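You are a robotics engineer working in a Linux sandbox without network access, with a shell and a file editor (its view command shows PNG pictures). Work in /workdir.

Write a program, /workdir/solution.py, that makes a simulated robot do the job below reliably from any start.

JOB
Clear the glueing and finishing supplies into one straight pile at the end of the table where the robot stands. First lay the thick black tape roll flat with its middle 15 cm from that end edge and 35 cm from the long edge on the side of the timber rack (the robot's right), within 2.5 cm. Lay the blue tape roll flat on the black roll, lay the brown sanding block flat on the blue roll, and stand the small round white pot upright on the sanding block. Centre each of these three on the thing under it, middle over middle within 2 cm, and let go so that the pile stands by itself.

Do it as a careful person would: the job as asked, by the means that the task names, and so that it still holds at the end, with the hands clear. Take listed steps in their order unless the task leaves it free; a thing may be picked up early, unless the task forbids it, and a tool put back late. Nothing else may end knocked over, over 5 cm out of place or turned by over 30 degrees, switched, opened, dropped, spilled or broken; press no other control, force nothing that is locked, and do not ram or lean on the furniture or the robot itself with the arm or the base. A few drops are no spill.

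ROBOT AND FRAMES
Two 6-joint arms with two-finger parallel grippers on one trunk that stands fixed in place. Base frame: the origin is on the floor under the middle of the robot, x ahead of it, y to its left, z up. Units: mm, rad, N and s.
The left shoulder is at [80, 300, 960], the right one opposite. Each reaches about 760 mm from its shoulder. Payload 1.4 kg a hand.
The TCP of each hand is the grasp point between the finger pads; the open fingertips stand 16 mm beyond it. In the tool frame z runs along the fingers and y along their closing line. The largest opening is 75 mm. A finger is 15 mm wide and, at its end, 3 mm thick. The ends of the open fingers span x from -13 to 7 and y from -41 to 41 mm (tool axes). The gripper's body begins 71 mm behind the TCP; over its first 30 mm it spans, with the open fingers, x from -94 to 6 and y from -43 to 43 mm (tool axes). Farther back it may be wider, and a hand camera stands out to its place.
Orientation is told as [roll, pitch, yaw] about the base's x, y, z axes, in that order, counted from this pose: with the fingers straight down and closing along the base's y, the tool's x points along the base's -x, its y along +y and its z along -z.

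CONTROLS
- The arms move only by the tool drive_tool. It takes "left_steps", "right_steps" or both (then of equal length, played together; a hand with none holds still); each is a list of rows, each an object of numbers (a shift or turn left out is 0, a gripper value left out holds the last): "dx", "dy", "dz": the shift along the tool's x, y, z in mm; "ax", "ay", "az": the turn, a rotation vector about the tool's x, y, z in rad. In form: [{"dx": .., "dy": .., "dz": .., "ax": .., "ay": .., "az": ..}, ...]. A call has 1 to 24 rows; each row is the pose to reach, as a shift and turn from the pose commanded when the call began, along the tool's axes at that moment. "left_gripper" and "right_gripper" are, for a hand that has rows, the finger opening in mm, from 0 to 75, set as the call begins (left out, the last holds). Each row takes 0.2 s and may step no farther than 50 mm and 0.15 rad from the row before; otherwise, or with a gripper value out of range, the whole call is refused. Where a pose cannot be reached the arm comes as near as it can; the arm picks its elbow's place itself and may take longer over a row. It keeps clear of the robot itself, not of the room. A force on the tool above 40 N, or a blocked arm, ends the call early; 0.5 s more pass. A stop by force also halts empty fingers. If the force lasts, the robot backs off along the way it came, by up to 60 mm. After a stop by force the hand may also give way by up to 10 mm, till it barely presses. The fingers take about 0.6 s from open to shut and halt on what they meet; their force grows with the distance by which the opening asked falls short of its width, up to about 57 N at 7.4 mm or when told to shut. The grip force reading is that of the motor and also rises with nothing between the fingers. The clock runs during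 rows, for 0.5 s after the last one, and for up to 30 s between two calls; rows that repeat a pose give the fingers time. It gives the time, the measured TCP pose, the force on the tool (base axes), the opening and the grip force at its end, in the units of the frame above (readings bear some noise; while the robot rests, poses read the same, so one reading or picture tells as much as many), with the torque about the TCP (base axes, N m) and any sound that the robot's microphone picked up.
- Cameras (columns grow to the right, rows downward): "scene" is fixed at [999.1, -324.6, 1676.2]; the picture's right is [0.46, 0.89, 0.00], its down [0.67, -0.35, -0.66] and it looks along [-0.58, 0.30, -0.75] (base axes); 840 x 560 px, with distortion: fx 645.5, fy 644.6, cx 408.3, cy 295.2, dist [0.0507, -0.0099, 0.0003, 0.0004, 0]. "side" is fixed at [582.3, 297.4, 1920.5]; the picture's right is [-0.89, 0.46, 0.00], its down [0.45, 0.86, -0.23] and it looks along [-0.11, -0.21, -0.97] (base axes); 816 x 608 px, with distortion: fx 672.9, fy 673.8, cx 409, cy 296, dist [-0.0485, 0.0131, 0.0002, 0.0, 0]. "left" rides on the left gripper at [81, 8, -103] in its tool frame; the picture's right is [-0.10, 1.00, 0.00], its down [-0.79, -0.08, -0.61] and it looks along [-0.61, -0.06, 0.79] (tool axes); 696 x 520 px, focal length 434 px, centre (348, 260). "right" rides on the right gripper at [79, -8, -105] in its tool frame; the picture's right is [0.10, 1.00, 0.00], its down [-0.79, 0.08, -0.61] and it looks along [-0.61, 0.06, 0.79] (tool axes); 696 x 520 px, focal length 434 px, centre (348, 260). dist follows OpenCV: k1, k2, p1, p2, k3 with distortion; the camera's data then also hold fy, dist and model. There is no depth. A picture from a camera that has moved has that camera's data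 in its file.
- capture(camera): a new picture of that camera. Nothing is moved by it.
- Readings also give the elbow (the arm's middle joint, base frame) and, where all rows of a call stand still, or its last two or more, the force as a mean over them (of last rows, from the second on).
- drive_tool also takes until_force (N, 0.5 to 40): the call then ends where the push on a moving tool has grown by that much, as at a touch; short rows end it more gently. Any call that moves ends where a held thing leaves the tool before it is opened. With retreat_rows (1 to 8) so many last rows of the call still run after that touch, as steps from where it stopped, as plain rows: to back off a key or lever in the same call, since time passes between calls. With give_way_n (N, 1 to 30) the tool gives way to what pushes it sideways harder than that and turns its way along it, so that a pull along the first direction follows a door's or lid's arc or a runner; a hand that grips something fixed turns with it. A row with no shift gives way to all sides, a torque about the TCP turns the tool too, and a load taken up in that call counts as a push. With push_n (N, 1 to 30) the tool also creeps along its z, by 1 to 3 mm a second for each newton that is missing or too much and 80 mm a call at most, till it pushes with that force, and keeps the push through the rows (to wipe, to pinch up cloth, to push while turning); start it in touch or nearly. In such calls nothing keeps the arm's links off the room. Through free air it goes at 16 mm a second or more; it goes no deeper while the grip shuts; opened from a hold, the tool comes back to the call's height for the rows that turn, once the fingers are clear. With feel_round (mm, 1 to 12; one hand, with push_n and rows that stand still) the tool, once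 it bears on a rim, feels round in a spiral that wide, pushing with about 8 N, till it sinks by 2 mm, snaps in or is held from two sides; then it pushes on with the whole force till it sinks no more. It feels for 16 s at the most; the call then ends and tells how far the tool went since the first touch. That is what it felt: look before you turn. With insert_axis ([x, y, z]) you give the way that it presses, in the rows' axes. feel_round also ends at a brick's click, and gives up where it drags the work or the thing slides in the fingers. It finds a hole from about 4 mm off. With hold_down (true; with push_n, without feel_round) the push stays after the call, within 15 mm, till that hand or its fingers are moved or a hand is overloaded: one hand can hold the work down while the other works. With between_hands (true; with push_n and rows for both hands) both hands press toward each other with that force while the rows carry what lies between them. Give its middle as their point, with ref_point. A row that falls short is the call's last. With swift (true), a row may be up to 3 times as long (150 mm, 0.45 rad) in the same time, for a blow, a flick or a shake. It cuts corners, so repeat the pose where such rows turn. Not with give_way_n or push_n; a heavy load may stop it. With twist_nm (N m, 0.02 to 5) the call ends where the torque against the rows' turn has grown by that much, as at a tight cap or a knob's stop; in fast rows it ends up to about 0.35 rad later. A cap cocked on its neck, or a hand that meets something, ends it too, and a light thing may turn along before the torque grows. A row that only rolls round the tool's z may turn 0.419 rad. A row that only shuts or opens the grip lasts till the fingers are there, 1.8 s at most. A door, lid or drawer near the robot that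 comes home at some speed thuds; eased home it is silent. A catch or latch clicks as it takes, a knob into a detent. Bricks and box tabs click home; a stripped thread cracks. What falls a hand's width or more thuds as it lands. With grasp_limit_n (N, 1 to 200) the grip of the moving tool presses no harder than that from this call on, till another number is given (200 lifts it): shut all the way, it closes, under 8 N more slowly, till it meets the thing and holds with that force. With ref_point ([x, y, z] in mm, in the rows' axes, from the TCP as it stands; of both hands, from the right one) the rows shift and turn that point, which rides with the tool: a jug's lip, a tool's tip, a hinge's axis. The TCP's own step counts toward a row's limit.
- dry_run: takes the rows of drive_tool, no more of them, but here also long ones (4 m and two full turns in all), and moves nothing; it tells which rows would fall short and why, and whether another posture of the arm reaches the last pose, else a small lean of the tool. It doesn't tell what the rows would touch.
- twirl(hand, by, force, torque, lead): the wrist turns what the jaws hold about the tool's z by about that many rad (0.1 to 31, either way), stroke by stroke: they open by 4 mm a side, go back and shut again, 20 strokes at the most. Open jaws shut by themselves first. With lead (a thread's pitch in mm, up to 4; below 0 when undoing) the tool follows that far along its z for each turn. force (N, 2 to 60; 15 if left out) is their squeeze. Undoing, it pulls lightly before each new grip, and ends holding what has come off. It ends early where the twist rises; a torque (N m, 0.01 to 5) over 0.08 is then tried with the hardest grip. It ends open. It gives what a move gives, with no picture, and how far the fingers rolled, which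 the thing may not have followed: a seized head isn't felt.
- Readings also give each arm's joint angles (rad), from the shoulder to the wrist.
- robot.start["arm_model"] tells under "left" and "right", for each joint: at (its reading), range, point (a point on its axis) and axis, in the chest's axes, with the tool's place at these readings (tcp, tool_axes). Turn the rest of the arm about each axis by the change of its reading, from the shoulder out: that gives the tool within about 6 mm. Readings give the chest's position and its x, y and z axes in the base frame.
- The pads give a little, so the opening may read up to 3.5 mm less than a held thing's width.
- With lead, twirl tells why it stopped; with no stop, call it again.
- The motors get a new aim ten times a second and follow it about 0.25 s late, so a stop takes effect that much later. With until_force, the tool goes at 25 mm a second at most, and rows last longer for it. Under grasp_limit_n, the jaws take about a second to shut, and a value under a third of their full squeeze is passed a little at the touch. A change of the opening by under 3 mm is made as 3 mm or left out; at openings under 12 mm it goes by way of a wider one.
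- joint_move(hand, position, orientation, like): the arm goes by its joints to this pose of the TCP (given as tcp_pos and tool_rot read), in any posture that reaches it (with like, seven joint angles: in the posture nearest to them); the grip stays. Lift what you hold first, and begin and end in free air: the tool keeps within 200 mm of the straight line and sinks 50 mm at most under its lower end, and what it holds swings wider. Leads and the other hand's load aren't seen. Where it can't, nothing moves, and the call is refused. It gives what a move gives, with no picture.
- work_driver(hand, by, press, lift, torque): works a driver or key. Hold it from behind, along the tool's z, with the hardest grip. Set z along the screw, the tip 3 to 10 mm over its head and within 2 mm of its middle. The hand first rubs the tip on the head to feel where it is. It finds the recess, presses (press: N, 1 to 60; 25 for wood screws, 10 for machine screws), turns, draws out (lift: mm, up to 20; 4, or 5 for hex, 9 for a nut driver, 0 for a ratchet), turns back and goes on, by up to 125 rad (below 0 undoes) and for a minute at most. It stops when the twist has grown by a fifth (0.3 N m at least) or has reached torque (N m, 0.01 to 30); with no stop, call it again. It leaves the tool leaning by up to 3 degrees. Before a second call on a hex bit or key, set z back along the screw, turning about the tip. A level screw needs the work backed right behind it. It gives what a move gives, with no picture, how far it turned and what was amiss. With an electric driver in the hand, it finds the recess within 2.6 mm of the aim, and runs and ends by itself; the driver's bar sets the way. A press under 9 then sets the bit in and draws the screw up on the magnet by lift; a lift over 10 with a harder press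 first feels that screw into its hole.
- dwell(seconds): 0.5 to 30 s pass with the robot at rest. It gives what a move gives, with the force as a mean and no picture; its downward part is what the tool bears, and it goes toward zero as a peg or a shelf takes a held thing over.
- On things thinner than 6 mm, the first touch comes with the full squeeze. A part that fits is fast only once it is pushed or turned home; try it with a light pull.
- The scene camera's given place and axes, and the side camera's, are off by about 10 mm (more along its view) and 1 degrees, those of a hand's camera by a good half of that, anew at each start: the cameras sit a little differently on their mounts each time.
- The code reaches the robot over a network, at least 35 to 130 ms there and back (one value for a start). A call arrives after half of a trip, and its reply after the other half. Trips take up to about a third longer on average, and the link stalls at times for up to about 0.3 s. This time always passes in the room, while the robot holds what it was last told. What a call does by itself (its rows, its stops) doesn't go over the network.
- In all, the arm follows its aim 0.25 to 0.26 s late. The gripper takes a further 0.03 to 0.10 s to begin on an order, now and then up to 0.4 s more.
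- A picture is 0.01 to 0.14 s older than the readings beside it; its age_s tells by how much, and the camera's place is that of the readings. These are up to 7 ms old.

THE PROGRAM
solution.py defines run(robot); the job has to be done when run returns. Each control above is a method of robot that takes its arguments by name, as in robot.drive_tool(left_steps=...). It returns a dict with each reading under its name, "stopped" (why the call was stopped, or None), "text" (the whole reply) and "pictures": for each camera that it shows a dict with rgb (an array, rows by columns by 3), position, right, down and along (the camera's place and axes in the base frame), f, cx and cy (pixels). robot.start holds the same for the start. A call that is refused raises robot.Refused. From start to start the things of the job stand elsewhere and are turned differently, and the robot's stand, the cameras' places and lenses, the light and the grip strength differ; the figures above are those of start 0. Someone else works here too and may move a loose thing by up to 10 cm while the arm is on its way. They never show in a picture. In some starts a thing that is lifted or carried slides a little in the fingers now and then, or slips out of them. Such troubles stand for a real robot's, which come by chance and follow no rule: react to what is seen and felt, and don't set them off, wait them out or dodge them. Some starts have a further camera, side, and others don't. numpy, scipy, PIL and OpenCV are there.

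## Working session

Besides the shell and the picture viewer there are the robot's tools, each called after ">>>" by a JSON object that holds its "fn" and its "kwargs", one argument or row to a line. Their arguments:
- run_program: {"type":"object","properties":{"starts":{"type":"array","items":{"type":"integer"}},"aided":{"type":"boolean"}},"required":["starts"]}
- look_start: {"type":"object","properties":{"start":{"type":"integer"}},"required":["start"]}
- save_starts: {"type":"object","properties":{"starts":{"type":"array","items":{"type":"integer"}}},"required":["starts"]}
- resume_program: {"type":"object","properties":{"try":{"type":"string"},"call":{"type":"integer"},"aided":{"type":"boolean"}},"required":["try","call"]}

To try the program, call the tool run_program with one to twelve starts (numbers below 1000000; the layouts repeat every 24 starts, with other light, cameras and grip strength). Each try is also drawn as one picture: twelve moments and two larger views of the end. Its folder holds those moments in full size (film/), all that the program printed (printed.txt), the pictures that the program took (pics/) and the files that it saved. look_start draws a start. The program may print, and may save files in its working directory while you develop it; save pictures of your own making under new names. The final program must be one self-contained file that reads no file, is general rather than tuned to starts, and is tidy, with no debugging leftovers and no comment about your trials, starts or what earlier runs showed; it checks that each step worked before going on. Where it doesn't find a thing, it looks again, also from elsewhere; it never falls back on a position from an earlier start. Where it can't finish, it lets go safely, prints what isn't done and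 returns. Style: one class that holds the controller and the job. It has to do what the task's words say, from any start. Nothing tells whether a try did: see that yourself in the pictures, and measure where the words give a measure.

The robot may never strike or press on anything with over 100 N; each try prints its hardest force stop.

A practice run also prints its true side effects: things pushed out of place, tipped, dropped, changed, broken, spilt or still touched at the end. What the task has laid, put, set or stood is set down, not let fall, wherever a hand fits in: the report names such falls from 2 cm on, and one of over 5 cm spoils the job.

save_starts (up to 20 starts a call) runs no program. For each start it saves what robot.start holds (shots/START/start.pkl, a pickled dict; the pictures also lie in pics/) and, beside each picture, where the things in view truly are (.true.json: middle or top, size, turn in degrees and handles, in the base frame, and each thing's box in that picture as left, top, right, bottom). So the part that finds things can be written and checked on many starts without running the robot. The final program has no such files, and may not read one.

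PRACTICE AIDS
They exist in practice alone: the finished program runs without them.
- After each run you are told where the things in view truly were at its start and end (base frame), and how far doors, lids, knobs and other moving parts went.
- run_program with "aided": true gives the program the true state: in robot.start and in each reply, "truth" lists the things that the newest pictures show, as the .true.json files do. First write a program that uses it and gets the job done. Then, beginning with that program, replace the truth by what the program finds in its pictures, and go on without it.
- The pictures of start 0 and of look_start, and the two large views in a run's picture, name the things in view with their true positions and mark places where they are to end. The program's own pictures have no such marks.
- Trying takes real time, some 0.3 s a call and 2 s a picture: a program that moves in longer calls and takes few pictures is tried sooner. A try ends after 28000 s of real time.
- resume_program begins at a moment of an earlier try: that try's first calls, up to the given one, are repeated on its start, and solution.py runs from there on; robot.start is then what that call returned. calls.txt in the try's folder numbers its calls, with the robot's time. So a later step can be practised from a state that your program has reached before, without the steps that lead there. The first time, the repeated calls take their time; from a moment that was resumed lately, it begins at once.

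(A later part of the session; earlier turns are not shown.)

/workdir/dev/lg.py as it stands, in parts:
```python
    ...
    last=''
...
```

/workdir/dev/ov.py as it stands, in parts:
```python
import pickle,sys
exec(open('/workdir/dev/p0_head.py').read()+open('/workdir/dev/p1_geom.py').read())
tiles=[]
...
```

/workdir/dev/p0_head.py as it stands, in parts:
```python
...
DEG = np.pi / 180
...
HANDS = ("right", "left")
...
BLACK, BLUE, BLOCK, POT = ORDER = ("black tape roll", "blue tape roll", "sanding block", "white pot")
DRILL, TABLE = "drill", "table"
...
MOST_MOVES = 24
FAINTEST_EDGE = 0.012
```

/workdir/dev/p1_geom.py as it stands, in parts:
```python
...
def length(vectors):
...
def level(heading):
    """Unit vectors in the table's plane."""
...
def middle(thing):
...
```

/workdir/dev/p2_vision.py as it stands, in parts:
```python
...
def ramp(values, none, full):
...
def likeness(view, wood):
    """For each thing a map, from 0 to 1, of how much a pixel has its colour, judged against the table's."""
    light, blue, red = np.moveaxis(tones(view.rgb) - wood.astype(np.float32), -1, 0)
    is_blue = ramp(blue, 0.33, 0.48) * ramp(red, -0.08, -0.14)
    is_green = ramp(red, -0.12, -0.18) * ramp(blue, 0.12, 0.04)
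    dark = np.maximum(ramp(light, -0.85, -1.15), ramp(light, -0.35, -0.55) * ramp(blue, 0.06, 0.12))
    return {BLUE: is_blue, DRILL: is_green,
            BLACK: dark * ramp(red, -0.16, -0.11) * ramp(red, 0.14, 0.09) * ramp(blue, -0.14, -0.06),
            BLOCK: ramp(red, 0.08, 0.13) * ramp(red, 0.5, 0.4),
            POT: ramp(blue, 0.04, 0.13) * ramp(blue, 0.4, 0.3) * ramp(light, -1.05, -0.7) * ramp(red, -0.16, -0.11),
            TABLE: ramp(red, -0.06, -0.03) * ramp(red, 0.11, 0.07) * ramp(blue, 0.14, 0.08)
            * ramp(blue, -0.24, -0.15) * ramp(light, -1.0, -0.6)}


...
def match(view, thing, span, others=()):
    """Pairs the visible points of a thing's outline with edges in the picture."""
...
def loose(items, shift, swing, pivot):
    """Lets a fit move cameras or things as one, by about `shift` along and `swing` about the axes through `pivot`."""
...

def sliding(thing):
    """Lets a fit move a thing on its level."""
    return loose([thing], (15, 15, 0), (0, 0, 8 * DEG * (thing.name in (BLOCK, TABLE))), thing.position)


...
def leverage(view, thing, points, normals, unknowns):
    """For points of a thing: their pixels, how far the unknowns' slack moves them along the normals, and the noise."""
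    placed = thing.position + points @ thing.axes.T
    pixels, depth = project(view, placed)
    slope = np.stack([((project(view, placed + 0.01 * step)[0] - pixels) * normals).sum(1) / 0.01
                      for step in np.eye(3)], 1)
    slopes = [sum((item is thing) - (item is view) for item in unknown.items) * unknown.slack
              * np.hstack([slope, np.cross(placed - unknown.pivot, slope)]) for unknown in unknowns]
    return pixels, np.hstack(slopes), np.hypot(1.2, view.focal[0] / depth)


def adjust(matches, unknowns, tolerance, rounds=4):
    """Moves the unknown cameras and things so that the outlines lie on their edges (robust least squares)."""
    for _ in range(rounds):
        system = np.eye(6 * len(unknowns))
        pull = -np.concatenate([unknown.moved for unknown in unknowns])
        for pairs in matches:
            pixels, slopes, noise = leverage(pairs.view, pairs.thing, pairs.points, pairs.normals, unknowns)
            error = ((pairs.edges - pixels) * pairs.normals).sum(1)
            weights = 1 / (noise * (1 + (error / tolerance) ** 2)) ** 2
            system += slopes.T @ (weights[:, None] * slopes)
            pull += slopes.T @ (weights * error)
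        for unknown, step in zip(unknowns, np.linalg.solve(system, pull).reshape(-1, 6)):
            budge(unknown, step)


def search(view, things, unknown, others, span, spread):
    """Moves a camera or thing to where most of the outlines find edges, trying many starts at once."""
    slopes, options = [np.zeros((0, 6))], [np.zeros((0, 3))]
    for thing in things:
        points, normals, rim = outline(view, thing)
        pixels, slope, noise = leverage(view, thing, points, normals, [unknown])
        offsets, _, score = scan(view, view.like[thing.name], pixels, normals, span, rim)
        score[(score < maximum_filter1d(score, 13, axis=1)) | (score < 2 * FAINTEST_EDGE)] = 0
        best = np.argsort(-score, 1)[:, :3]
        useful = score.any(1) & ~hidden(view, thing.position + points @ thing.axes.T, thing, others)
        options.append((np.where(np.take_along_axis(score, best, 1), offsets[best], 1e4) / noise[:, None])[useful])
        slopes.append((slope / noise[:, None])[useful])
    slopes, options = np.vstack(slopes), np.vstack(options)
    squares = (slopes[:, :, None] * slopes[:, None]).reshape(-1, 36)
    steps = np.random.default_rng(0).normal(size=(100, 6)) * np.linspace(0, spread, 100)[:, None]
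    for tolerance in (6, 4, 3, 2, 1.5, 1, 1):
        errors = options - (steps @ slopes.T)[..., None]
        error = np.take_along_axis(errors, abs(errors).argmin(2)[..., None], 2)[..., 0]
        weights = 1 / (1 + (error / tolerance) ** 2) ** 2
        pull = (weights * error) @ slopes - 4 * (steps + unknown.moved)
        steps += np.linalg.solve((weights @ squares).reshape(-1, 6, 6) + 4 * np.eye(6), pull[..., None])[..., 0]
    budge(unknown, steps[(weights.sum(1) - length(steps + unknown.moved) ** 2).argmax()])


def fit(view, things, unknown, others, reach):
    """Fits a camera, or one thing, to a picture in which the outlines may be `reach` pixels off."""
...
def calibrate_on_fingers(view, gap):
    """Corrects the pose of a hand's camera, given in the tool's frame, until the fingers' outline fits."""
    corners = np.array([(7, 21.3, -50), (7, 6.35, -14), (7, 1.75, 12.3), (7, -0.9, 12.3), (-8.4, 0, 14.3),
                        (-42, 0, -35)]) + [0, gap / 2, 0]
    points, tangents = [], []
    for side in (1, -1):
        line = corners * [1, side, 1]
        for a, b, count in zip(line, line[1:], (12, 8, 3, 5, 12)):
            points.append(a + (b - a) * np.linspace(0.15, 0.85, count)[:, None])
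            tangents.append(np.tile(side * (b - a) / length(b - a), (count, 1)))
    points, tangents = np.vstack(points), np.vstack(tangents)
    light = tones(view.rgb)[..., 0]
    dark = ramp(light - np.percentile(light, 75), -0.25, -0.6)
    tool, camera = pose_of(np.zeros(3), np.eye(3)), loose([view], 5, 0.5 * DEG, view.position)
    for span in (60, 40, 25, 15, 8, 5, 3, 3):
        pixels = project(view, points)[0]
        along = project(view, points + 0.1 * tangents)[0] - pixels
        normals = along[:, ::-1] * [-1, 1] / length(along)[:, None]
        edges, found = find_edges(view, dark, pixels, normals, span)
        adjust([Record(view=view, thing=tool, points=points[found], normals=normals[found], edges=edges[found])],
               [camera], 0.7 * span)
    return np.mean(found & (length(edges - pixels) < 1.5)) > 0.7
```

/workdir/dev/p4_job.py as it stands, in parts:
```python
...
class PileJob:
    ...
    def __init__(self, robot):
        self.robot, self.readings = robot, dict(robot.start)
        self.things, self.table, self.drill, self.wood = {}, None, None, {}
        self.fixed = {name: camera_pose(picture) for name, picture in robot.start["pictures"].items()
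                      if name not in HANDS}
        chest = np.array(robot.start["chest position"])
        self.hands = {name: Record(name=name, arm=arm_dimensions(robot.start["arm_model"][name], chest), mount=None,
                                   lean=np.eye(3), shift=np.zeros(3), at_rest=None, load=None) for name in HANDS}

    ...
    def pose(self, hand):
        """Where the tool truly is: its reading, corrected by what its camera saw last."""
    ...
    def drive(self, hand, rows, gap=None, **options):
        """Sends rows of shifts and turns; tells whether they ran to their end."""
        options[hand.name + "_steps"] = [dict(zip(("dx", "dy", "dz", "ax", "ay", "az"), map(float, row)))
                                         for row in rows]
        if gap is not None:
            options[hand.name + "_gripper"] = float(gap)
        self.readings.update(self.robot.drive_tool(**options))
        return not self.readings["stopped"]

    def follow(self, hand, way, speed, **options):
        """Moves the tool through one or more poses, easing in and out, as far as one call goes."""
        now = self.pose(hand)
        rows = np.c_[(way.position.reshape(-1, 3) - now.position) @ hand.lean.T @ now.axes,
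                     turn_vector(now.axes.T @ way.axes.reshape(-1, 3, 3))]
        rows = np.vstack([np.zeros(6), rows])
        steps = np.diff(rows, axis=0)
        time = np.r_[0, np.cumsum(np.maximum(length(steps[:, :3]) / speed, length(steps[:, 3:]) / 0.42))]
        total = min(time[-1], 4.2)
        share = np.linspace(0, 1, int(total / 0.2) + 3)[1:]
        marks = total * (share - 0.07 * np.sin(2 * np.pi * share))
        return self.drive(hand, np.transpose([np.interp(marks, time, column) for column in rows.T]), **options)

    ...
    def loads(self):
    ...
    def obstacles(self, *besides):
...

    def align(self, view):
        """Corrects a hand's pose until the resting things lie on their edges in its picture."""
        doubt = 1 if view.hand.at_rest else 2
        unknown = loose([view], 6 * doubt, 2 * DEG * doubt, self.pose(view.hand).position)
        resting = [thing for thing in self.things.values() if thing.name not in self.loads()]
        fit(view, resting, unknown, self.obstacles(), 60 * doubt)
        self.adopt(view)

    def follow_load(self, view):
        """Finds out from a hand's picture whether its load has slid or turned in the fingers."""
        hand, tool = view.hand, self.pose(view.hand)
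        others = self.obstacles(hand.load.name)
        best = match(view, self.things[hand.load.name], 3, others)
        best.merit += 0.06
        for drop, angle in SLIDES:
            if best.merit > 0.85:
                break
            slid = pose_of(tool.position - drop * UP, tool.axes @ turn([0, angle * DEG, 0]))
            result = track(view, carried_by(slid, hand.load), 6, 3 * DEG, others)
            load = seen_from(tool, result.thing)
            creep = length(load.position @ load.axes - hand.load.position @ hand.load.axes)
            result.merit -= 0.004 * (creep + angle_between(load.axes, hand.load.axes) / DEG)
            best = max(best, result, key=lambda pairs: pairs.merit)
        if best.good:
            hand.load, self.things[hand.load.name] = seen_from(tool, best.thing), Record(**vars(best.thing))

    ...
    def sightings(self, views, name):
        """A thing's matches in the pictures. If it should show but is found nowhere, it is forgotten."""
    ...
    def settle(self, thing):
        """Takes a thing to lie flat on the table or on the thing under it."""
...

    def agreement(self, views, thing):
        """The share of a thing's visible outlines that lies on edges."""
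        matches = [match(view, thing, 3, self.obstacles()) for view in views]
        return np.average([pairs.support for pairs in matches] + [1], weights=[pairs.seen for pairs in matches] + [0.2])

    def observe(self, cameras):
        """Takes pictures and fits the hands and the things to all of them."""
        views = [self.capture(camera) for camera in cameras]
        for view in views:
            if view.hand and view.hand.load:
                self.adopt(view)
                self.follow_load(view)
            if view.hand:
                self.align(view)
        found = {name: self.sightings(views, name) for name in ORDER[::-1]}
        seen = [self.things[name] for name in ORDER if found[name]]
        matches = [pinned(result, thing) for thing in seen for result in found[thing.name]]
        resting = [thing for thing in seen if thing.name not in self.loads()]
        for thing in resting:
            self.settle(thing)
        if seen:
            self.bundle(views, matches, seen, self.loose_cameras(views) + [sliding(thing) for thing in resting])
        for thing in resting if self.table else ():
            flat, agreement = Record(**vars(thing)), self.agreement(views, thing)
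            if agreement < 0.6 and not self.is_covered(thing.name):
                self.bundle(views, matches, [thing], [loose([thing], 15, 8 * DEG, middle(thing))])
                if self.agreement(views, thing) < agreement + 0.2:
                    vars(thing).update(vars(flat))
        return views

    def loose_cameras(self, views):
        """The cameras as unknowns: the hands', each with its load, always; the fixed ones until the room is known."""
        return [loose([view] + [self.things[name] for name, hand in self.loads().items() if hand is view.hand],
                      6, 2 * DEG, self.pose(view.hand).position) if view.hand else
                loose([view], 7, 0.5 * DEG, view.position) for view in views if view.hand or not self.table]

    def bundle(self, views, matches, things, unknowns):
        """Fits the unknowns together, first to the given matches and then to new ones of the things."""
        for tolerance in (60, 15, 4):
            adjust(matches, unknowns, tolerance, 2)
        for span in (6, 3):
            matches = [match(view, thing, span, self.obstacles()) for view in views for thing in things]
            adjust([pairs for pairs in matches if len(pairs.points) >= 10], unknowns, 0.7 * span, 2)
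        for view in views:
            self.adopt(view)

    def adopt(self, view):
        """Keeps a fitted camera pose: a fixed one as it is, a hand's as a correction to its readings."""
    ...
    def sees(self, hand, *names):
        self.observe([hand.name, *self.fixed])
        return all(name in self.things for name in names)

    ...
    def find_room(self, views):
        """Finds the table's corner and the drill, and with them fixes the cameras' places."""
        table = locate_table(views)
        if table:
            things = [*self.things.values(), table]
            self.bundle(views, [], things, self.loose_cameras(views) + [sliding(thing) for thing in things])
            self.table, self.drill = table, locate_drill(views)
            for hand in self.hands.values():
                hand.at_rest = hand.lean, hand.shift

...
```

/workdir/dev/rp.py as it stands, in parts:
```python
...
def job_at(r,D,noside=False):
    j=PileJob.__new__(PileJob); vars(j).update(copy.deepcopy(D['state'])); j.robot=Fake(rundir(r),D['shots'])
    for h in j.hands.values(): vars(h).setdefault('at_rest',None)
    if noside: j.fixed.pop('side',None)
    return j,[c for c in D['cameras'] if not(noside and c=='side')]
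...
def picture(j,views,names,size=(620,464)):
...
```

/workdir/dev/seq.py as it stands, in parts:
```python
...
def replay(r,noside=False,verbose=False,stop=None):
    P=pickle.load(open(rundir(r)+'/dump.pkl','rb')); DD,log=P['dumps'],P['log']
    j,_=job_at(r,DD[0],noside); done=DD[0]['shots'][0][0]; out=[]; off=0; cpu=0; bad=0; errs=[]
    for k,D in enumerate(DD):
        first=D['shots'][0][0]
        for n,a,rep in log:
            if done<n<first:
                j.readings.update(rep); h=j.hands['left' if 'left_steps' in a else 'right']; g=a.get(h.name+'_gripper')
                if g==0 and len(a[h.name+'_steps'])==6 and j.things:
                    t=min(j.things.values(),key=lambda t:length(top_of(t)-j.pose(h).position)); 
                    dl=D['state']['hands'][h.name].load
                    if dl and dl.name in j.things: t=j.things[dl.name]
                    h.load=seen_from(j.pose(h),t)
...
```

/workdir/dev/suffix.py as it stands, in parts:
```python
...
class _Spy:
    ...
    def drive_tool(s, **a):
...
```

View /tmp/a.png

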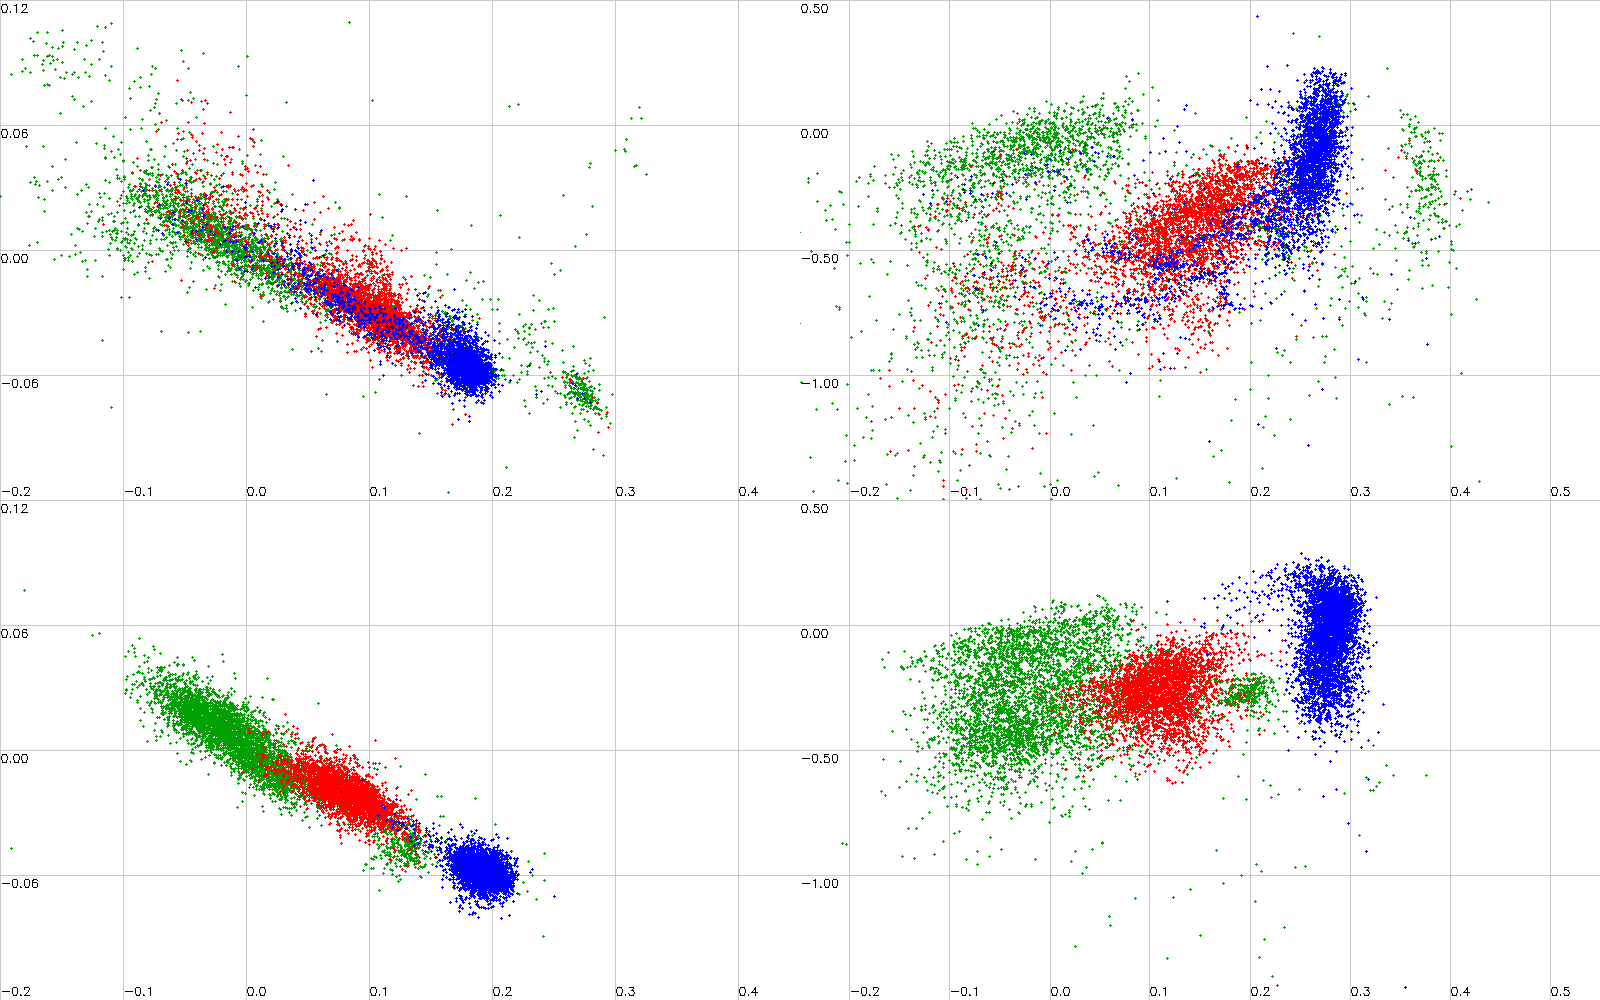

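```bash
cd /workdir/dev; cat > ed.py <<'EOF'
def edit(f,*pairs):
    s=open('/workdir/dev/'+f).read()
    for a,b in zip(pairs[::2],pairs[1::2]):
        assert s.count(a)==1,(s.count(a),a); s=s.replace(a,b)
    open('/workdir/dev/'+f,'w').write(s)
def between(f,a,b,new):
    s=open('/workdir/dev/'+f).read(); assert s.count(a)==1,a; i=s.index(a); k=s.index(b,i+1) if b else len(s)
    open('/workdir/dev/'+f,'w').write(s[:i]+new+s[k:])
EOF
python3 - <<'EOF'
from ed import *
edit('p2_vision.py','''    return {BLUE: is_blue, DRILL: is_green,''','''    pale = blue - 1.5 * red
    return {BLUE: is_blue, DRILL: is_green,''',
'''POT: ramp(blue, 0.04, 0.13) * ramp(blue, 0.4, 0.3) * ramp(light, -1.05, -0.7) * ramp(red, -0.16, -0.11),''',
'''POT: ramp(pale - 0.12 * light, 0.07, 0.15) * ramp(pale, 0.38, 0.33) * ramp(light, -1.05, -0.7)
            * ramp(red, -0.16, -0.11),''')
between('p4_job.py','    def align(','    def follow_load(','''    def align(self, view):
        """Corrects a hand's pose until the resting things lie on their edges in its picture."""
        resting = [thing for thing in self.things.values() if thing.name not in self.loads()]
        best, most = view, -1
        for doubt in (1, 2.2):
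            trial = Record(**vars(view))
            unknown = loose([trial], 6 * doubt, 2 * DEG * doubt, self.pose(view.hand).position)
            fit(trial, resting, unknown, self.obstacles(), 60 * doubt)
            agreement = self.agreement([trial], resting)
            if agreement > most + 0.2:
                best, most = trial, agreement
            if most > 0.6:
                break
        vars(view).update(vars(best))
        self.adopt(view)

''')
edit('p4_job.py','''    def agreement(self, views, thing):
        """The share of a thing's visible outlines that lies on edges."""
        matches = [match(view, thing, 3, self.obstacles()) for view in views]''','''    def agreement(self, views, things):
        """The share of the things' visible outlines that lies on edges."""
        matches = [match(view, thing, 3, self.obstacles()) for view in views for thing in things]''',
"self.agreement(views, thing)\n            if","self.agreement(views, [thing])\n            if",
"self.agreement(views, thing) <","self.agreement(views, [thing]) <",
'''        self.observe([hand.name, *self.fixed])
        return all''','''        """Looks, again if the hand's picture fits badly; tells whether the named things are still known."""
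        for _ in range(2):
            if self.agreement(self.observe([hand.name, *self.fixed])[:1], self.things.values()) > 0.45:
                break
        return all''',
"length(steps[:, 3:]) / 0.42))]","length(steps[:, 3:]) / min(speed / 200, 0.42)))]")
EOF
time python3 seq.py 6 7 2>&1 | tail -60
```

```text
6:1: 40 obs, 0 bad, cpu 0.7/obs, err 0.8
6:2: 30 obs, 0 bad, cpu 0.7/obs, err 0.7
6:23: 54 obs, 5 bad, cpu 0.7/obs, err 0.7
  obs4  pot le 0.44/0.54
  obs31  blue le 0.35/0.42
  obs32  blue le 0.44/0.53
  obs33  blue le 0.27/0.45
6:8: 76 obs, 4 bad, cpu 0.7/obs, err 1.0
  obs42  blue le 0.21/0.46; block* err[-5.3  2.  -4.7] tilt 3/1
  obs43  blue le 0.25/0.53; block* err[-5.5  1.  -4.2] tilt 4/2
  obs44  blue le 0.39/0.39; block* err[-6.   1.  -4.5] tilt 5/2
  obs52  black le 0.44/0.47
7:10: 38 obs, 0 bad, cpu 0.7/obs, err 1.2
7:11: 37 obs, 1 bad, cpu 0.8/obs, err 0.8
  obs15  black le 0.37/0.26
7:12: 43 obs, 3 bad, cpu 0.6/obs, err 1.0
  obs11  blue ri 0.28/0.59
  obs12  blue ri 0.41/0.55
  obs25  black ri 0.20/0.30
7:13: 40 obs, 3 bad, cpu 0.7/obs, err 1.3
  obs6  blue ri 0.22/0.74
  obs7  blue ri 0.44/0.74
  obs16  black le 0.15/0.29
7:2: 39 obs, 0 bad, cpu 0.7/obs, err 0.6
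7:3: 51 obs, 0 bad, cpu 0.6/obs, err 1.0
7:4: 54 obs, 2 bad, cpu 0.6/obs, err 1.2
  obs38  pot* err[-5.8  8.3 -2.8] tilt 3/5
  obs39  pot* err[-5.9  8.2 -3.1] tilt 3/5
7:5: 39 obs, 0 bad, cpu 0.7/obs, err 0.6
7:6: 61 obs, 9 bad, cpu 0.8/obs, err 1.5
  obs4  blue ri 0.43/0.56
  obs7  blue ri 0.00/0.28
  obs14  black le 0.44/0.45
  obs19  black le 0.33/0.57
7:9: 64 obs, 2 bad, cpu 0.7/obs, err 0.7
  obs27  blue le 0.26/0.47
  obs28  blue le 0.25/0.47
real	4m22.649s
user	8m10.212s
sys	0m3.533s
```

```bash
cd /workdir/dev; (python3 seq.py -a 7:6 | cut -c1-160; python3 seq.py -n 6 7) > /tmp/seqn.txt 2>&1; cat /tmp/seqn.txt
```

```text
7:6: 61 obs, 9 bad, cpu 0.6/obs, err 1.5
  obs4  blue ri 0.43/0.56
  obs7  blue ri 0.00/0.28
  obs14  black le 0.44/0.45
  obs19  black le 0.33/0.57
  obs21  black le 0.44/0.54
  obs32  black le 0.42/0.28
  obs48  black le 0.36/0.56
  obs50  black le 0.33/0.54
  obs51  black le 0.34/0.51
6:1: 40 obs, 5 bad, cpu 0.5/obs, err 1.7
  obs6  block err[ 5.   5.9 -0. ] tilt 0/0
  obs7  black* err[ 1.7  4.  -5.8] tilt 3/4; block err[ 4.8  4.8 -0. ] tilt 0/0
  obs8  black* err[ 1.4  4.6 -5.3] tilt 1/2; block err[ 5.   4.9 -0. ] tilt 0/0
  obs9  black* err[ 1.4  5.1 -6.2] tilt 1/2; block err[ 4.7  4.1 -0. ] tilt 0/0
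6:2: 30 obs, 0 bad, cpu 0.4/obs, err 1.3
6:23: 54 obs, 9 bad, cpu 0.4/obs, err 1.4
  obs4  pot le 0.44/0.54
  obs9  black* err[-4.2 -3.8 -6.3] tilt 1/2
  obs10  black* err[-2.9 -1.7 -4.6] tilt 1/2
  obs12  black* err[-2.9 -2.7 -4.4] tilt 1/2
6:8: 76 obs, 9 bad, cpu 0.4/obs, err 1.8
  obs19  black* err[-4.6 -0.7 -3.8] tilt 1/3
  obs20  black* err[-4.4 -0.7 -3.9] tilt 1/3
  obs21  black* err[-4.1 -0.7 -3.8] tilt 1/3
  obs22  black* err[-4.2 -0.8 -5. ] tilt 2/4
7:10: 38 obs, 0 bad, cpu 0.4/obs, err 2.6
7:11: 37 obs, 1 bad, cpu 0.5/obs, err 1.3
  obs18  black le 0.39/0.27
7:12: 43 obs, 8 bad, cpu 0.4/obs, err 5.3
  obs9  black* err[ 0.1  7.1 -7.9] tilt 0/1; blue ri 0.28/0.68
  obs10  black* err[ 0.6  6.7 -7.3] tilt 0/1; blue ri 0.30/0.59
  obs11  black* err[ 0.2  8.6 -9. ] tilt 2/1; block err[-5.9 -3.6 -0. ] tilt 0/0
  obs12  black* err[-0.5  5.4 -5.5] tilt 2/0
7:13: 40 obs, 6 bad, cpu 0.5/obs, err 3.1
  obs6  black* err[  0.7  11.2 -13.2] tilt 3/1; blue ri 0.21/0.71; block err[-5.  -5.6  0. ] tilt 0/0
  obs7  black* err[  0.8  10.9 -13.1] tilt 3/0; block err[-6.2 -8.2 -0. ] tilt 0/0
  obs8  black* err[ 1.1  9.9 -9.9] tilt 3/0
  obs14  blue* err[-2.8  1.8  0.6] tilt 7/2
7:2: 39 obs, 1 bad, cpu 0.4/obs, err 1.0
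  obs11  blue le 0.11/0.72
7:3: 51 obs, 0 bad, cpu 0.5/obs, err 1.2
7:4: 54 obs, 16 bad, cpu 0.5/obs, err 2.2
  obs0  block LOST
  obs1  block LOST
  obs2  block LOST
  obs3  block LOST
7:5: 39 obs, 1 bad, cpu 0.4/obs, err 1.1
  obs10  black* err[-4.1  0.  -4.1] tilt 2/1
7:6: 61 obs, 11 bad, cpu 0.5/obs, err 2.9
  obs4  blue ri 0.43/0.56
  obs5  pot err[106.2  11.   71. ] tilt 10/0
  obs7  blue ri 0.00/0.29
  obs13  blue* err[-4.2  3.1 -1.9] tilt 3/2
7:9: 64 obs, 12 bad, cpu 0.6/obs, err 1.4
  obs9  black* err[-3.2  0.2 -4.8] tilt 9/6
  obs26  block* err[-1.6  0.2 -6.3] tilt 9/1
  obs27  blue le 0.21/0.49; block* err[-5.2  0.1 -5.4] tilt 9/3
  obs28  blue le 0.20/0.53; block* err[-5.3  0.2 -5.4] tilt 8/3
```

```bash
cd /workdir/dev; python3 lg.py 7:9 84 132 block | cut -c1-200 | head -70
```

```text
obs18 #86 l lean[-1.2 -3. 0.4] shift[-5.2 -5.2 7.3]
PUT True
#87 L n=6 d=0 {Lg: 52.0} -> [625.3 44.4 960.7] F[2.1 -0.9 0.6] gap 52.4 0N t=93
#88 L n=9 d=55 -> [608.3 51.5 999.1] F[1.2 -0.7 -3.5] gap 52.4 0N t=96
#89 L n=15 d=364 -> [329.3 268.4 1086.1] F[3.5 -0.6 2.6] gap 52.4 0N t=100
obs19 #93 r lean[-0.4 -0.7 0.2] shift[-1.2 1.3 0.9] l lean[0.7 -3.7 1.2] shift[-1.4 -0.1 6. ]
block [549.8 232.5 915. ] tilt 0.0 ERR[0.8 1.5 -0. ] truetilt 0 sc 1.00/1.00 si 1.00/1.00 ri 1.00/0.42 le 1.00/1.00
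MOVE for block : block L -> [607. -5.4 973. ] cost 1.0 hold [[-24. 0. 22.1]] pitch 49 heading -0
#94 L n=10 d=219 {Lg: 75.0} -> [500. 233. 964.3] F[-0.6 1.5 1.3] gap 75.0 0N t=105
obs20 #97 l lean[-0.2 -4.4 1.2] shift[-2.4 -0.2 9.5]
block [549.7 232.4 915. ] tilt 0.0 ERR[0.7 1.4 -0. ] truetilt 0 le 0.89/0.88 sc 0.99/1.00 si 1.00/0.71
HOVER cost 1.2 pitch 49 heading -0
#98 L n=4 d=21 {Lg: 75.0} -> [508.5 232.4 943.5] F[-2. 0.4 0.6] gap 75.0 0N t=108
obs21 #101 l lean[-0.2 -4.3 1.3] shift[-2. -1.3 9.3]
block [549.7 232.4 915. ] tilt 0.0 ERR[0.7 1.4 -0. ] truetilt 0 le 0.85/1.00 sc 1.00/0.96 si 1.00/0.59
#102 L n=6 d=36 {uf: 18, Lg: 75.0} -> [526.4 231.6 912. ] F[2.8 0.2 0.6] gap 75.0 0N t=111
obs22 #105 l lean[-0.1 -3.8 2.2] shift[-4.8 -3.7 10.5]
block [549.8 232.4 915. ] tilt 0.0 ERR[0.8 1.4 -0. ] truetilt 0 le 0.90/0.76 sc 1.00/0.69 si 1.00/0.49
#106 L n=2 d=6 {uf: 18, Lg: 75.0} -> [531.3 237.9 912.5] F[-1.7 -0.9 1.2] gap 75.0 0N t=113
obs23 #109 l lean[0.2 -4.3 2.6] shift[-3.5 -1.3 10.5]
block [549.7 232.5 915. ] tilt 0.0 ERR[0.7 1.5 -0. ] truetilt 0 le 0.56/0.82 sc 1.00/0.71 si 1.00/0.49
#110 L n=2 d=4 {uf: 18, Lg: 75.0} -> [530.6 233.9 912.1] F[-2.7 1.3 1.2] gap 75.0 0N t=115
obs24 #113 l lean[-0.1 -3.8 1.7] shift[-4.8 1.3 10.8]
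block [549.7 232.4 915. ] tilt 0.0 ERR[0.7 1.4 -0. ] truetilt 0 le 0.86/0.81 sc 1.00/0.70 si 1.00/0.49
REACH True
#114 L n=6 d=0 {Lg: 0.0} -> [530.6 234.7 912.1] F[-1.3 0. 1.7] gap 61.4 53N t=118
#115 L n=6 d=34 -> [516.1 236.5 928.4] F[1.9 -0.4 -3.1] gap 61.4 53N t=120
PICK True
obs25 #118 l lean[-0.5 -3.4 0.5] shift[-1.2 3.8 9.5]
block [535.3 237.6 929.9] tilt 3.2 ERR[0.3 3.6 -0.1] truetilt 2 inhand[-8.4 -1.7 20.4] le 0.63/0.79 sc 0.89/0.66 si 0.97/0.49
#119 L n=23 d=178 -> [559.6 88.7 1026.6] F[-10.6 3.8 -5.3] gap 61.4 53N t=127
obs26 #122 l lean[-1.3 -2.5 -0.1] shift[-0. -2.8 8. ]
block [577.5 78.4 1031.1] tilt 5.2 ERR[1.5 2.4 2.1] truetilt 1 inhand[-10.1 -0.1 17. ] le 0.36/0.84 sc 0.56/0.69 si 0.93/0.53
#123 L n=10 d=80 -> [579.1 15.4 1009.6] F[-11.8 8.3 -5.9] gap 61.4 53N t=131
obs27 #126 l lean[-3.2 -1. 0.9] shift[-1.5 -1.9 -2. ]
block [594.7 1.9 1006.8] tilt 7.1 ERR[1.7 1.9 -3.2] truetilt 3 inhand[-13.1 -1.3 15.9] le 0.59/0.82 sc 0.53/0.64 si 0.92/0.47
PUT False
obs28 #129 l lean[-2.3 -0.3 2. ] shift[9.4 11.6 -17.6]
block [596.8 10.1 996.6] tilt 14.1 ERR[3.8 10.1 -13.4] truetilt 3 inhand[-13.9 -10.6 8.3] le 0.57/0.81 sc 0.27/0.82 si 0.35/0.46
#130 L n=23 d=156 -> [481.6 121.3 957.3] F[-7.9 4. -3.6] gap 61.4 52N t=139
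```

```bash
cd /workdir/dev; python3 - <<'EOF'
from ed import *
edit('p2_vision.py',
'''    return pixels, np.hstack(slopes), np.hypot(1.2, view.focal[0] / depth)''','''    return pixels, np.hstack(slopes), np.hypot(1.2, view.focal[0] / depth)''',
'''        system = np.eye(6 * len(unknowns))
        pull = -np.concatenate([unknown.moved for unknown in unknowns])''','''        system = INERTIA * np.eye(6 * len(unknowns))
        pull = -INERTIA * np.concatenate([unknown.moved for unknown in unknowns])''',
'''        pull = (weights * error) @ slopes - 4 * (steps + unknown.moved)
        steps += np.linalg.solve((weights @ squares).reshape(-1, 6, 6) + 4 * np.eye(6), pull[..., None])[..., 0]''',
'''        pull = (weights * error) @ slopes - INERTIA * (steps + unknown.moved)
        steps += np.linalg.solve((weights @ squares).reshape(-1, 6, 6) + INERTIA * np.eye(6), pull[..., None])[..., 0]''',
"loose([view], 5, 0.5 * DEG, view.position)","loose([view], 10, DEG, view.position)",
'''def sliding(thing):
    """Lets a fit move a thing on its level."""
    return loose([thing], (15, 15, 0), (0, 0, 8 * DEG * (thing.name in (BLOCK, TABLE))), thing.position)''',
'''def sliding(thing, shift):
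    """Lets a fit move a thing on its level."""
    return loose([thing], (shift, shift, 0), (0, 0, 10 * DEG * (thing.name in (BLOCK, TABLE))), thing.position)''')
edit('p0_head.py','FAINTEST_EDGE = 0.012\n','''FAINTEST_EDGE = 0.012
INERTIA = 4.0           # how strongly a fit holds on to what was known, since neighbouring edge points err alike
''')
between('p4_job.py','    def align(','    def follow_load(','''    def loose_camera(self, view):
        """A camera as an unknown; a hand's camera takes the load along."""
        if not view.hand:
            return loose([view], 14, DEG, view.position)
        load = [self.things[name] for name, hand in self.loads().items() if hand is view.hand]
        return loose([view] + load, 6 * view.doubt, 2 * DEG * view.doubt, self.pose(view.hand).position)

    def align(self, view):
        """Corrects a hand's pose until the resting things lie on their edges in its picture."""
        hand, resting = view.hand, [thing for thing in self.things.values() if thing.name not in self.loads()]
        best, most = view, -1
        for doubt in (min(0.4 + hand.travelled / 200, 1.2), 1.2, 2.5):
            trial = Record(**{**vars(view), "doubt": doubt})
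            fit(trial, resting, self.loose_camera(trial), self.obstacles(), 20 + 40 * doubt)
            agreement = self.agreement([trial], resting)
            if agreement > most + 0.15:
                best, most = trial, agreement
            self.adopt(best)
            if most > 0.6:
                break
        vars(view).update(vars(best))
        hand.travelled = 0

''')
between('p4_job.py','    def loose_cameras(','    def bundle(','')
edit('p4_job.py','''        resting = [thing for thing in seen if thing.name not in self.loads()]
        for thing in resting:
            self.settle(thing)
        if seen:
            self.bundle(views, matches, seen, self.loose_cameras(views) + [sliding(thing) for thing in resting])
''','''        resting = [thing for thing in seen if thing.name not in self.loads()]
        unknowns = [self.loose_camera(view) for view in views if view.hand or not self.table]
        for thing in resting:
            self.settle(thing)
            moved = max(length(middle(result.thing) - before.get(thing.name, np.inf)) for result in found[thing.name])
            unknowns.append(sliding(thing, min(2 + moved, 30) if self.table else 30))
        if seen:
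            self.bundle(views, matches, seen, unknowns)
''',
'''        found = {name: self.sightings(views, name) for name in ORDER[::-1]}
''','''        before = {name: middle(thing) for name, thing in self.things.items()}
        found = {name: self.sightings(views, name) for name in ORDER[::-1]}
''',
"self.bundle(views, [], things, self.loose_cameras(views) + [sliding(thing) for thing in things])",
"self.bundle(views, [], things, [*map(self.loose_camera, views), *(sliding(thing, 30) for thing in things)])",
"[loose([thing], 15, 8 * DEG, middle(thing))]","[loose([thing], 25, 15 * DEG, middle(thing))]",
"at_rest=None, load=None) for name in HANDS}","at_rest=None, travelled=0.0, load=None)\n                      for name in HANDS}",
'''        self.readings.update(self.robot.drive_tool(**options))
''','''        self.readings.update(self.robot.drive_tool(**options))
        hand.travelled += length(rows[-1, :3]) + 200 * length(rows[-1, 3:])
''')
edit('seq.py',"; g=a.get(h.name+'_gripper')","; g=a.get(h.name+'_gripper'); w=a[h.name+'_steps'][-1]; h.travelled+=np.linalg.norm([w[c] for c in ('dx','dy','dz')])+200*np.linalg.norm([w[c] for c in ('ax','ay','az')])")
edit('rp.py',"vars(h).setdefault('at_rest',None)","vars(h).setdefault('at_rest',None); vars(h).setdefault('travelled',300)")
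EOF
time python3 seq.py -n 7:13 7:12 7:4 7:6 6:8 7:9
```

```text
7:13: 40 obs, 2 bad, cpu 0.7/obs, err 2.9
  obs6  blue ri 0.21/0.73
  obs33  pot* err[ 3.9 -4.1 -2.8] tilt 3/6; pot* ri 0.18/0.85
7:12: 43 obs, 8 bad, cpu 0.6/obs, err 5.2
  obs10  blue ri 0.33/0.60
  obs11  black* err[ 0.1  3.5 -4.6] tilt 2/1; blue ri 0.38/0.59
  obs12  black* err[-0.3  4.3 -5.3] tilt 3/0; blue ri 0.34/0.55
  obs20  block err[  86.2 -159.7   94.2] tilt 10/0
7:4: 54 obs, 9 bad, cpu 0.6/obs, err 2.7
  obs0  block LOST
  obs1  block LOST
  obs2  block LOST
  obs3  block LOST
7:6: 61 obs, 6 bad, cpu 0.5/obs, err 2.2
  obs19  black le 0.29/0.56
  obs21  black le 0.44/0.54
  obs32  black le 0.44/0.28
  obs50  black le 0.29/0.51
6:8: 76 obs, 11 bad, cpu 0.4/obs, err 1.6
  obs15  black* err[-3.9 -0.9 -3.9] tilt 1/3
  obs19  black* err[-4.4 -0.6 -3.8] tilt 1/3
  obs20  black* err[-4.5 -0.6 -3.9] tilt 1/3
  obs21  black* err[-6.7 -0.8 -6.3] tilt 3/3
7:9: 64 obs, 0 bad, cpu 0.4/obs, err 1.1
real	1m34.049s
user	3m1.437s
sys	0m2.486s
```

```bash
cd /workdir/dev; python3 - <<'EOF'
from ed import *
edit('p4_job.py','''            trial = Record(**{**vars(view), "doubt": doubt})
''','''            self.adopt(view)
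            trial = Record(**{**vars(view), "doubt": doubt})
''','''            self.adopt(best)
            if most''','''            if most''','''        vars(view).update(vars(best))
''','''        vars(view).update(vars(best))
        self.adopt(view)
''')
EOF
python3 sh.py -n -v 7:12/20 7:12/20/scene 7:4/0/left 7:13/33 7:13/6 7:12/12 6:8/21 6:8/21/scene 7:6/50| cut -c1-180
```

```text
7:12/20 l lean[ 1.5 -0.8  0.5] shift[ 5.6  3.6 -1.7]
    black [560.1 -51.7 924. ] tilt [-0.  0.] ERR[ 7.1  4.3 -0. ] true tilt 0 le 0.71/0.29 sc 0.97/0.55
    blue [550.5 -44.3 989.3] tilt [-1.2 -0.2] ERR[7.5 3.7 0.3] true tilt 2 le 0.95/0.53 sc 1.00/0.36
    block [ 555.7  -67.4 1009.2] tilt [ 9.8 -3.4] ERR[  93.7 -155.4   94.2] true tilt 0 le 0.64/0.35 sc 0.19/0.59
    pot [ 442.5 -252.5  922.5] tilt [ 0. -0.] ERR[ 5.5  6.5 -0.5] true tilt 0 le 1.00/0.60 sc 1.00/1.00
7:12/20/scene l lean[ 1.5 -0.8  0.5] shift[ 5.6  3.6 -1.7]
    black [560.1 -51.7 924. ] tilt [-0.  0.] ERR[ 7.1  4.3 -0. ] true tilt 0 le 0.71/0.29 sc 0.97/0.55
    blue [550.5 -44.3 989.3] tilt [-1.2 -0.2] ERR[7.5 3.7 0.3] true tilt 2 le 0.95/0.53 sc 1.00/0.36
    block [ 555.7  -67.4 1009.2] tilt [ 9.8 -3.4] ERR[  93.7 -155.4   94.2] true tilt 0 le 0.64/0.35 sc 0.19/0.59
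    pot [ 442.5 -252.5  922.5] tilt [ 0. -0.] ERR[ 5.5  6.5 -0.5] true tilt 0 le 1.00/0.60 sc 1.00/1.00
7:4/0/left r lean[ 1.1  7.9 -2.7] shift[  5.2   1.6 -10.1] l lean[-1.3 -1.   1.3] shift[6.2 3.7 7. ]
    black [647.6 -38.8 924. ] tilt [-0. -0.] ERR[ 9.6  4.2 -0. ] true tilt 0 sc 1.00/1.00 ri 0.89/0.30 le 0.95/0.48
    blue [648.9 143.5 912.5] tilt [ 0. -0.] ERR[10.9  4.5  0.5] true tilt 0 sc 0.56/0.70 ri 0.97/0.28 le 0.99/1.00
    block LOST
    pot [ 587.1 -176.7  922.5] tilt [-0. -0.] ERR[ 9.1  4.3 -0.5] true tilt 0 sc 0.97/1.00 ri 0.97/1.00 le 1.00/0.82
7:13/33 r lean[ 1.3 -3.9  1.3] shift[-9.4  1.1 11.7]
    black [589.1  -1.9 924. ] tilt [0. 0.] ERR[-10.9   5.1   0. ] true tilt 0 ri 1.00/0.30 sc 0.93/0.39
    blue [585.9  -5.5 960.5] tilt [0. 0.] ERR[-11.1   3.5   0.5] true tilt 0 ri 1.00/0.54 sc 0.83/0.46
    block [586.1  -9.3 988. ] tilt [-0. -0.] ERR[-10.9   3.7  -0. ] true tilt 0 ri 0.87/0.39 sc 0.88/1.00
    pot [ 493.1 -283.   945.2] tilt [2.8 0.4] ERR[-6.9 -0.  -2.8] true tilt 6 ri 0.18/0.85 sc 0.88/0.74
7:13/6 r lean[ 2.4 -3.4  0.6] shift[-19.7   7.8   6.5]
    black [578.2 -12.4 938. ] tilt [0.5 0.6] ERR[-10.8   4.6  -2. ] true tilt 1 ri 0.85/0.57 sc 0.85/0.75
    blue [668.2 185.4 912.5] tilt [0. 0.] ERR[-14.8   5.4   0.5] true tilt 0 ri 0.21/0.73 sc 1.00/0.95
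    block [527.2 219.8 915. ] tilt [0. 0.] ERR[-15.8   2.8   0. ] true tilt 0 ri 1.00/0.61 sc 1.00/0.09
    pot [ 512.9 -278.5  922.5] tilt [ 0. -0.] ERR[-6.1  3.5 -0.5] true tilt 0 ri 0.00/0.00 sc 1.00/1.00
7:12/12 r lean[-3.5 -1.1 -0.1] shift[ 7.7  8.8 -7.1]
    black [560.2 -47.4 918.7] tilt [3.1 1.6] ERR[ 7.2  8.6 -5.3] true tilt 0 ri 0.84/0.61 sc 0.87/0.73
    blue [659.1 136.4 912.5] tilt [0. 0.] ERR[9.1 3.4 0.5] true tilt 0 ri 0.34/0.55 sc 1.00/1.00
    block [470.   95.1 915. ] tilt [0. 0.] ERR[ 8.   7.1 -0. ] true tilt 0 ri 0.91/0.40 sc 0.00/0.00
    pot [ 442.6 -252.6  922.5] tilt [ 0. -0.] ERR[ 5.6  6.4 -0.5] true tilt 0 ri 0.00/0.00 sc 1.00/1.00
6:8/21 r lean[-0.1  5.6 -2.6] shift[ -0.  -13.2 -11.3]
    black [555.9 -61.3 920.7] tilt [3.1 0.6] ERR[ 1.9 -5.3 -6.3] true tilt 3 ri 0.88/0.61 sc 0.83/0.66
    blue [675.4  92.3 912.5] tilt [ 0. -0.] ERR[ 7.4 -3.7  0.5] true tilt 0 ri 0.00/0.00 sc 0.99/1.00
    block [481.5 120.3 915. ] tilt [ 0. -0.] ERR[ 7.5 -5.7  0. ] true tilt 0 ri 0.00/0.00 sc 1.00/1.00
    pot [ 501.  -288.3  922.5] tilt [0. 0.] ERR[10.  -5.3 -0.5] true tilt 0 ri 0.00/0.00 sc 1.00/1.00
6:8/21/scene r lean[-0.1  5.6 -2.6] shift[ -0.  -13.2 -11.3]
    black [555.9 -61.3 920.7] tilt [3.1 0.6] ERR[ 1.9 -5.3 -6.3] true tilt 3 ri 0.88/0.61 sc 0.83/0.66
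    blue [675.4  92.3 912.5] tilt [ 0. -0.] ERR[ 7.4 -3.7  0.5] true tilt 0 ri 0.00/0.00 sc 0.99/1.00
    block [481.5 120.3 915. ] tilt [ 0. -0.] ERR[ 7.5 -5.7  0. ] true tilt 0 ri 0.00/0.00 sc 1.00/1.00
    pot [ 501.  -288.3  922.5] tilt [0. 0.] ERR[10.  -5.3 -0.5] true tilt 0 ri 0.00/0.00 sc 1.00/1.00
7:6/50 l lean[-1.   1.8 -0.2] shift[-16.7   3.   -9.2]
    black [532.4  38.9 924. ] tilt [ 0. -0.] ERR[-13.6   0.9  -0. ] true tilt 0 le 0.29/0.51 sc 0.96/1.00
    blue [447.5 267.3 926.8] tilt [-5.6 -1.9] ERR[-17.5   0.3  -1.2] true tilt 6 le 0.80/0.68 sc 1.00/0.63
    block [514.6 144.8 915. ] tilt [-0. -0.] ERR[-15.4  -0.2  -0. ] true tilt 0 le 0.93/0.53 sc 1.00/0.69
    pot [ 427.  -171.2  922.5] tilt [ 0. -0.] ERR[-11.   -0.2  -0.5] true tilt 0 le 0.00/0.00 sc 1.00/1.00
ok
```

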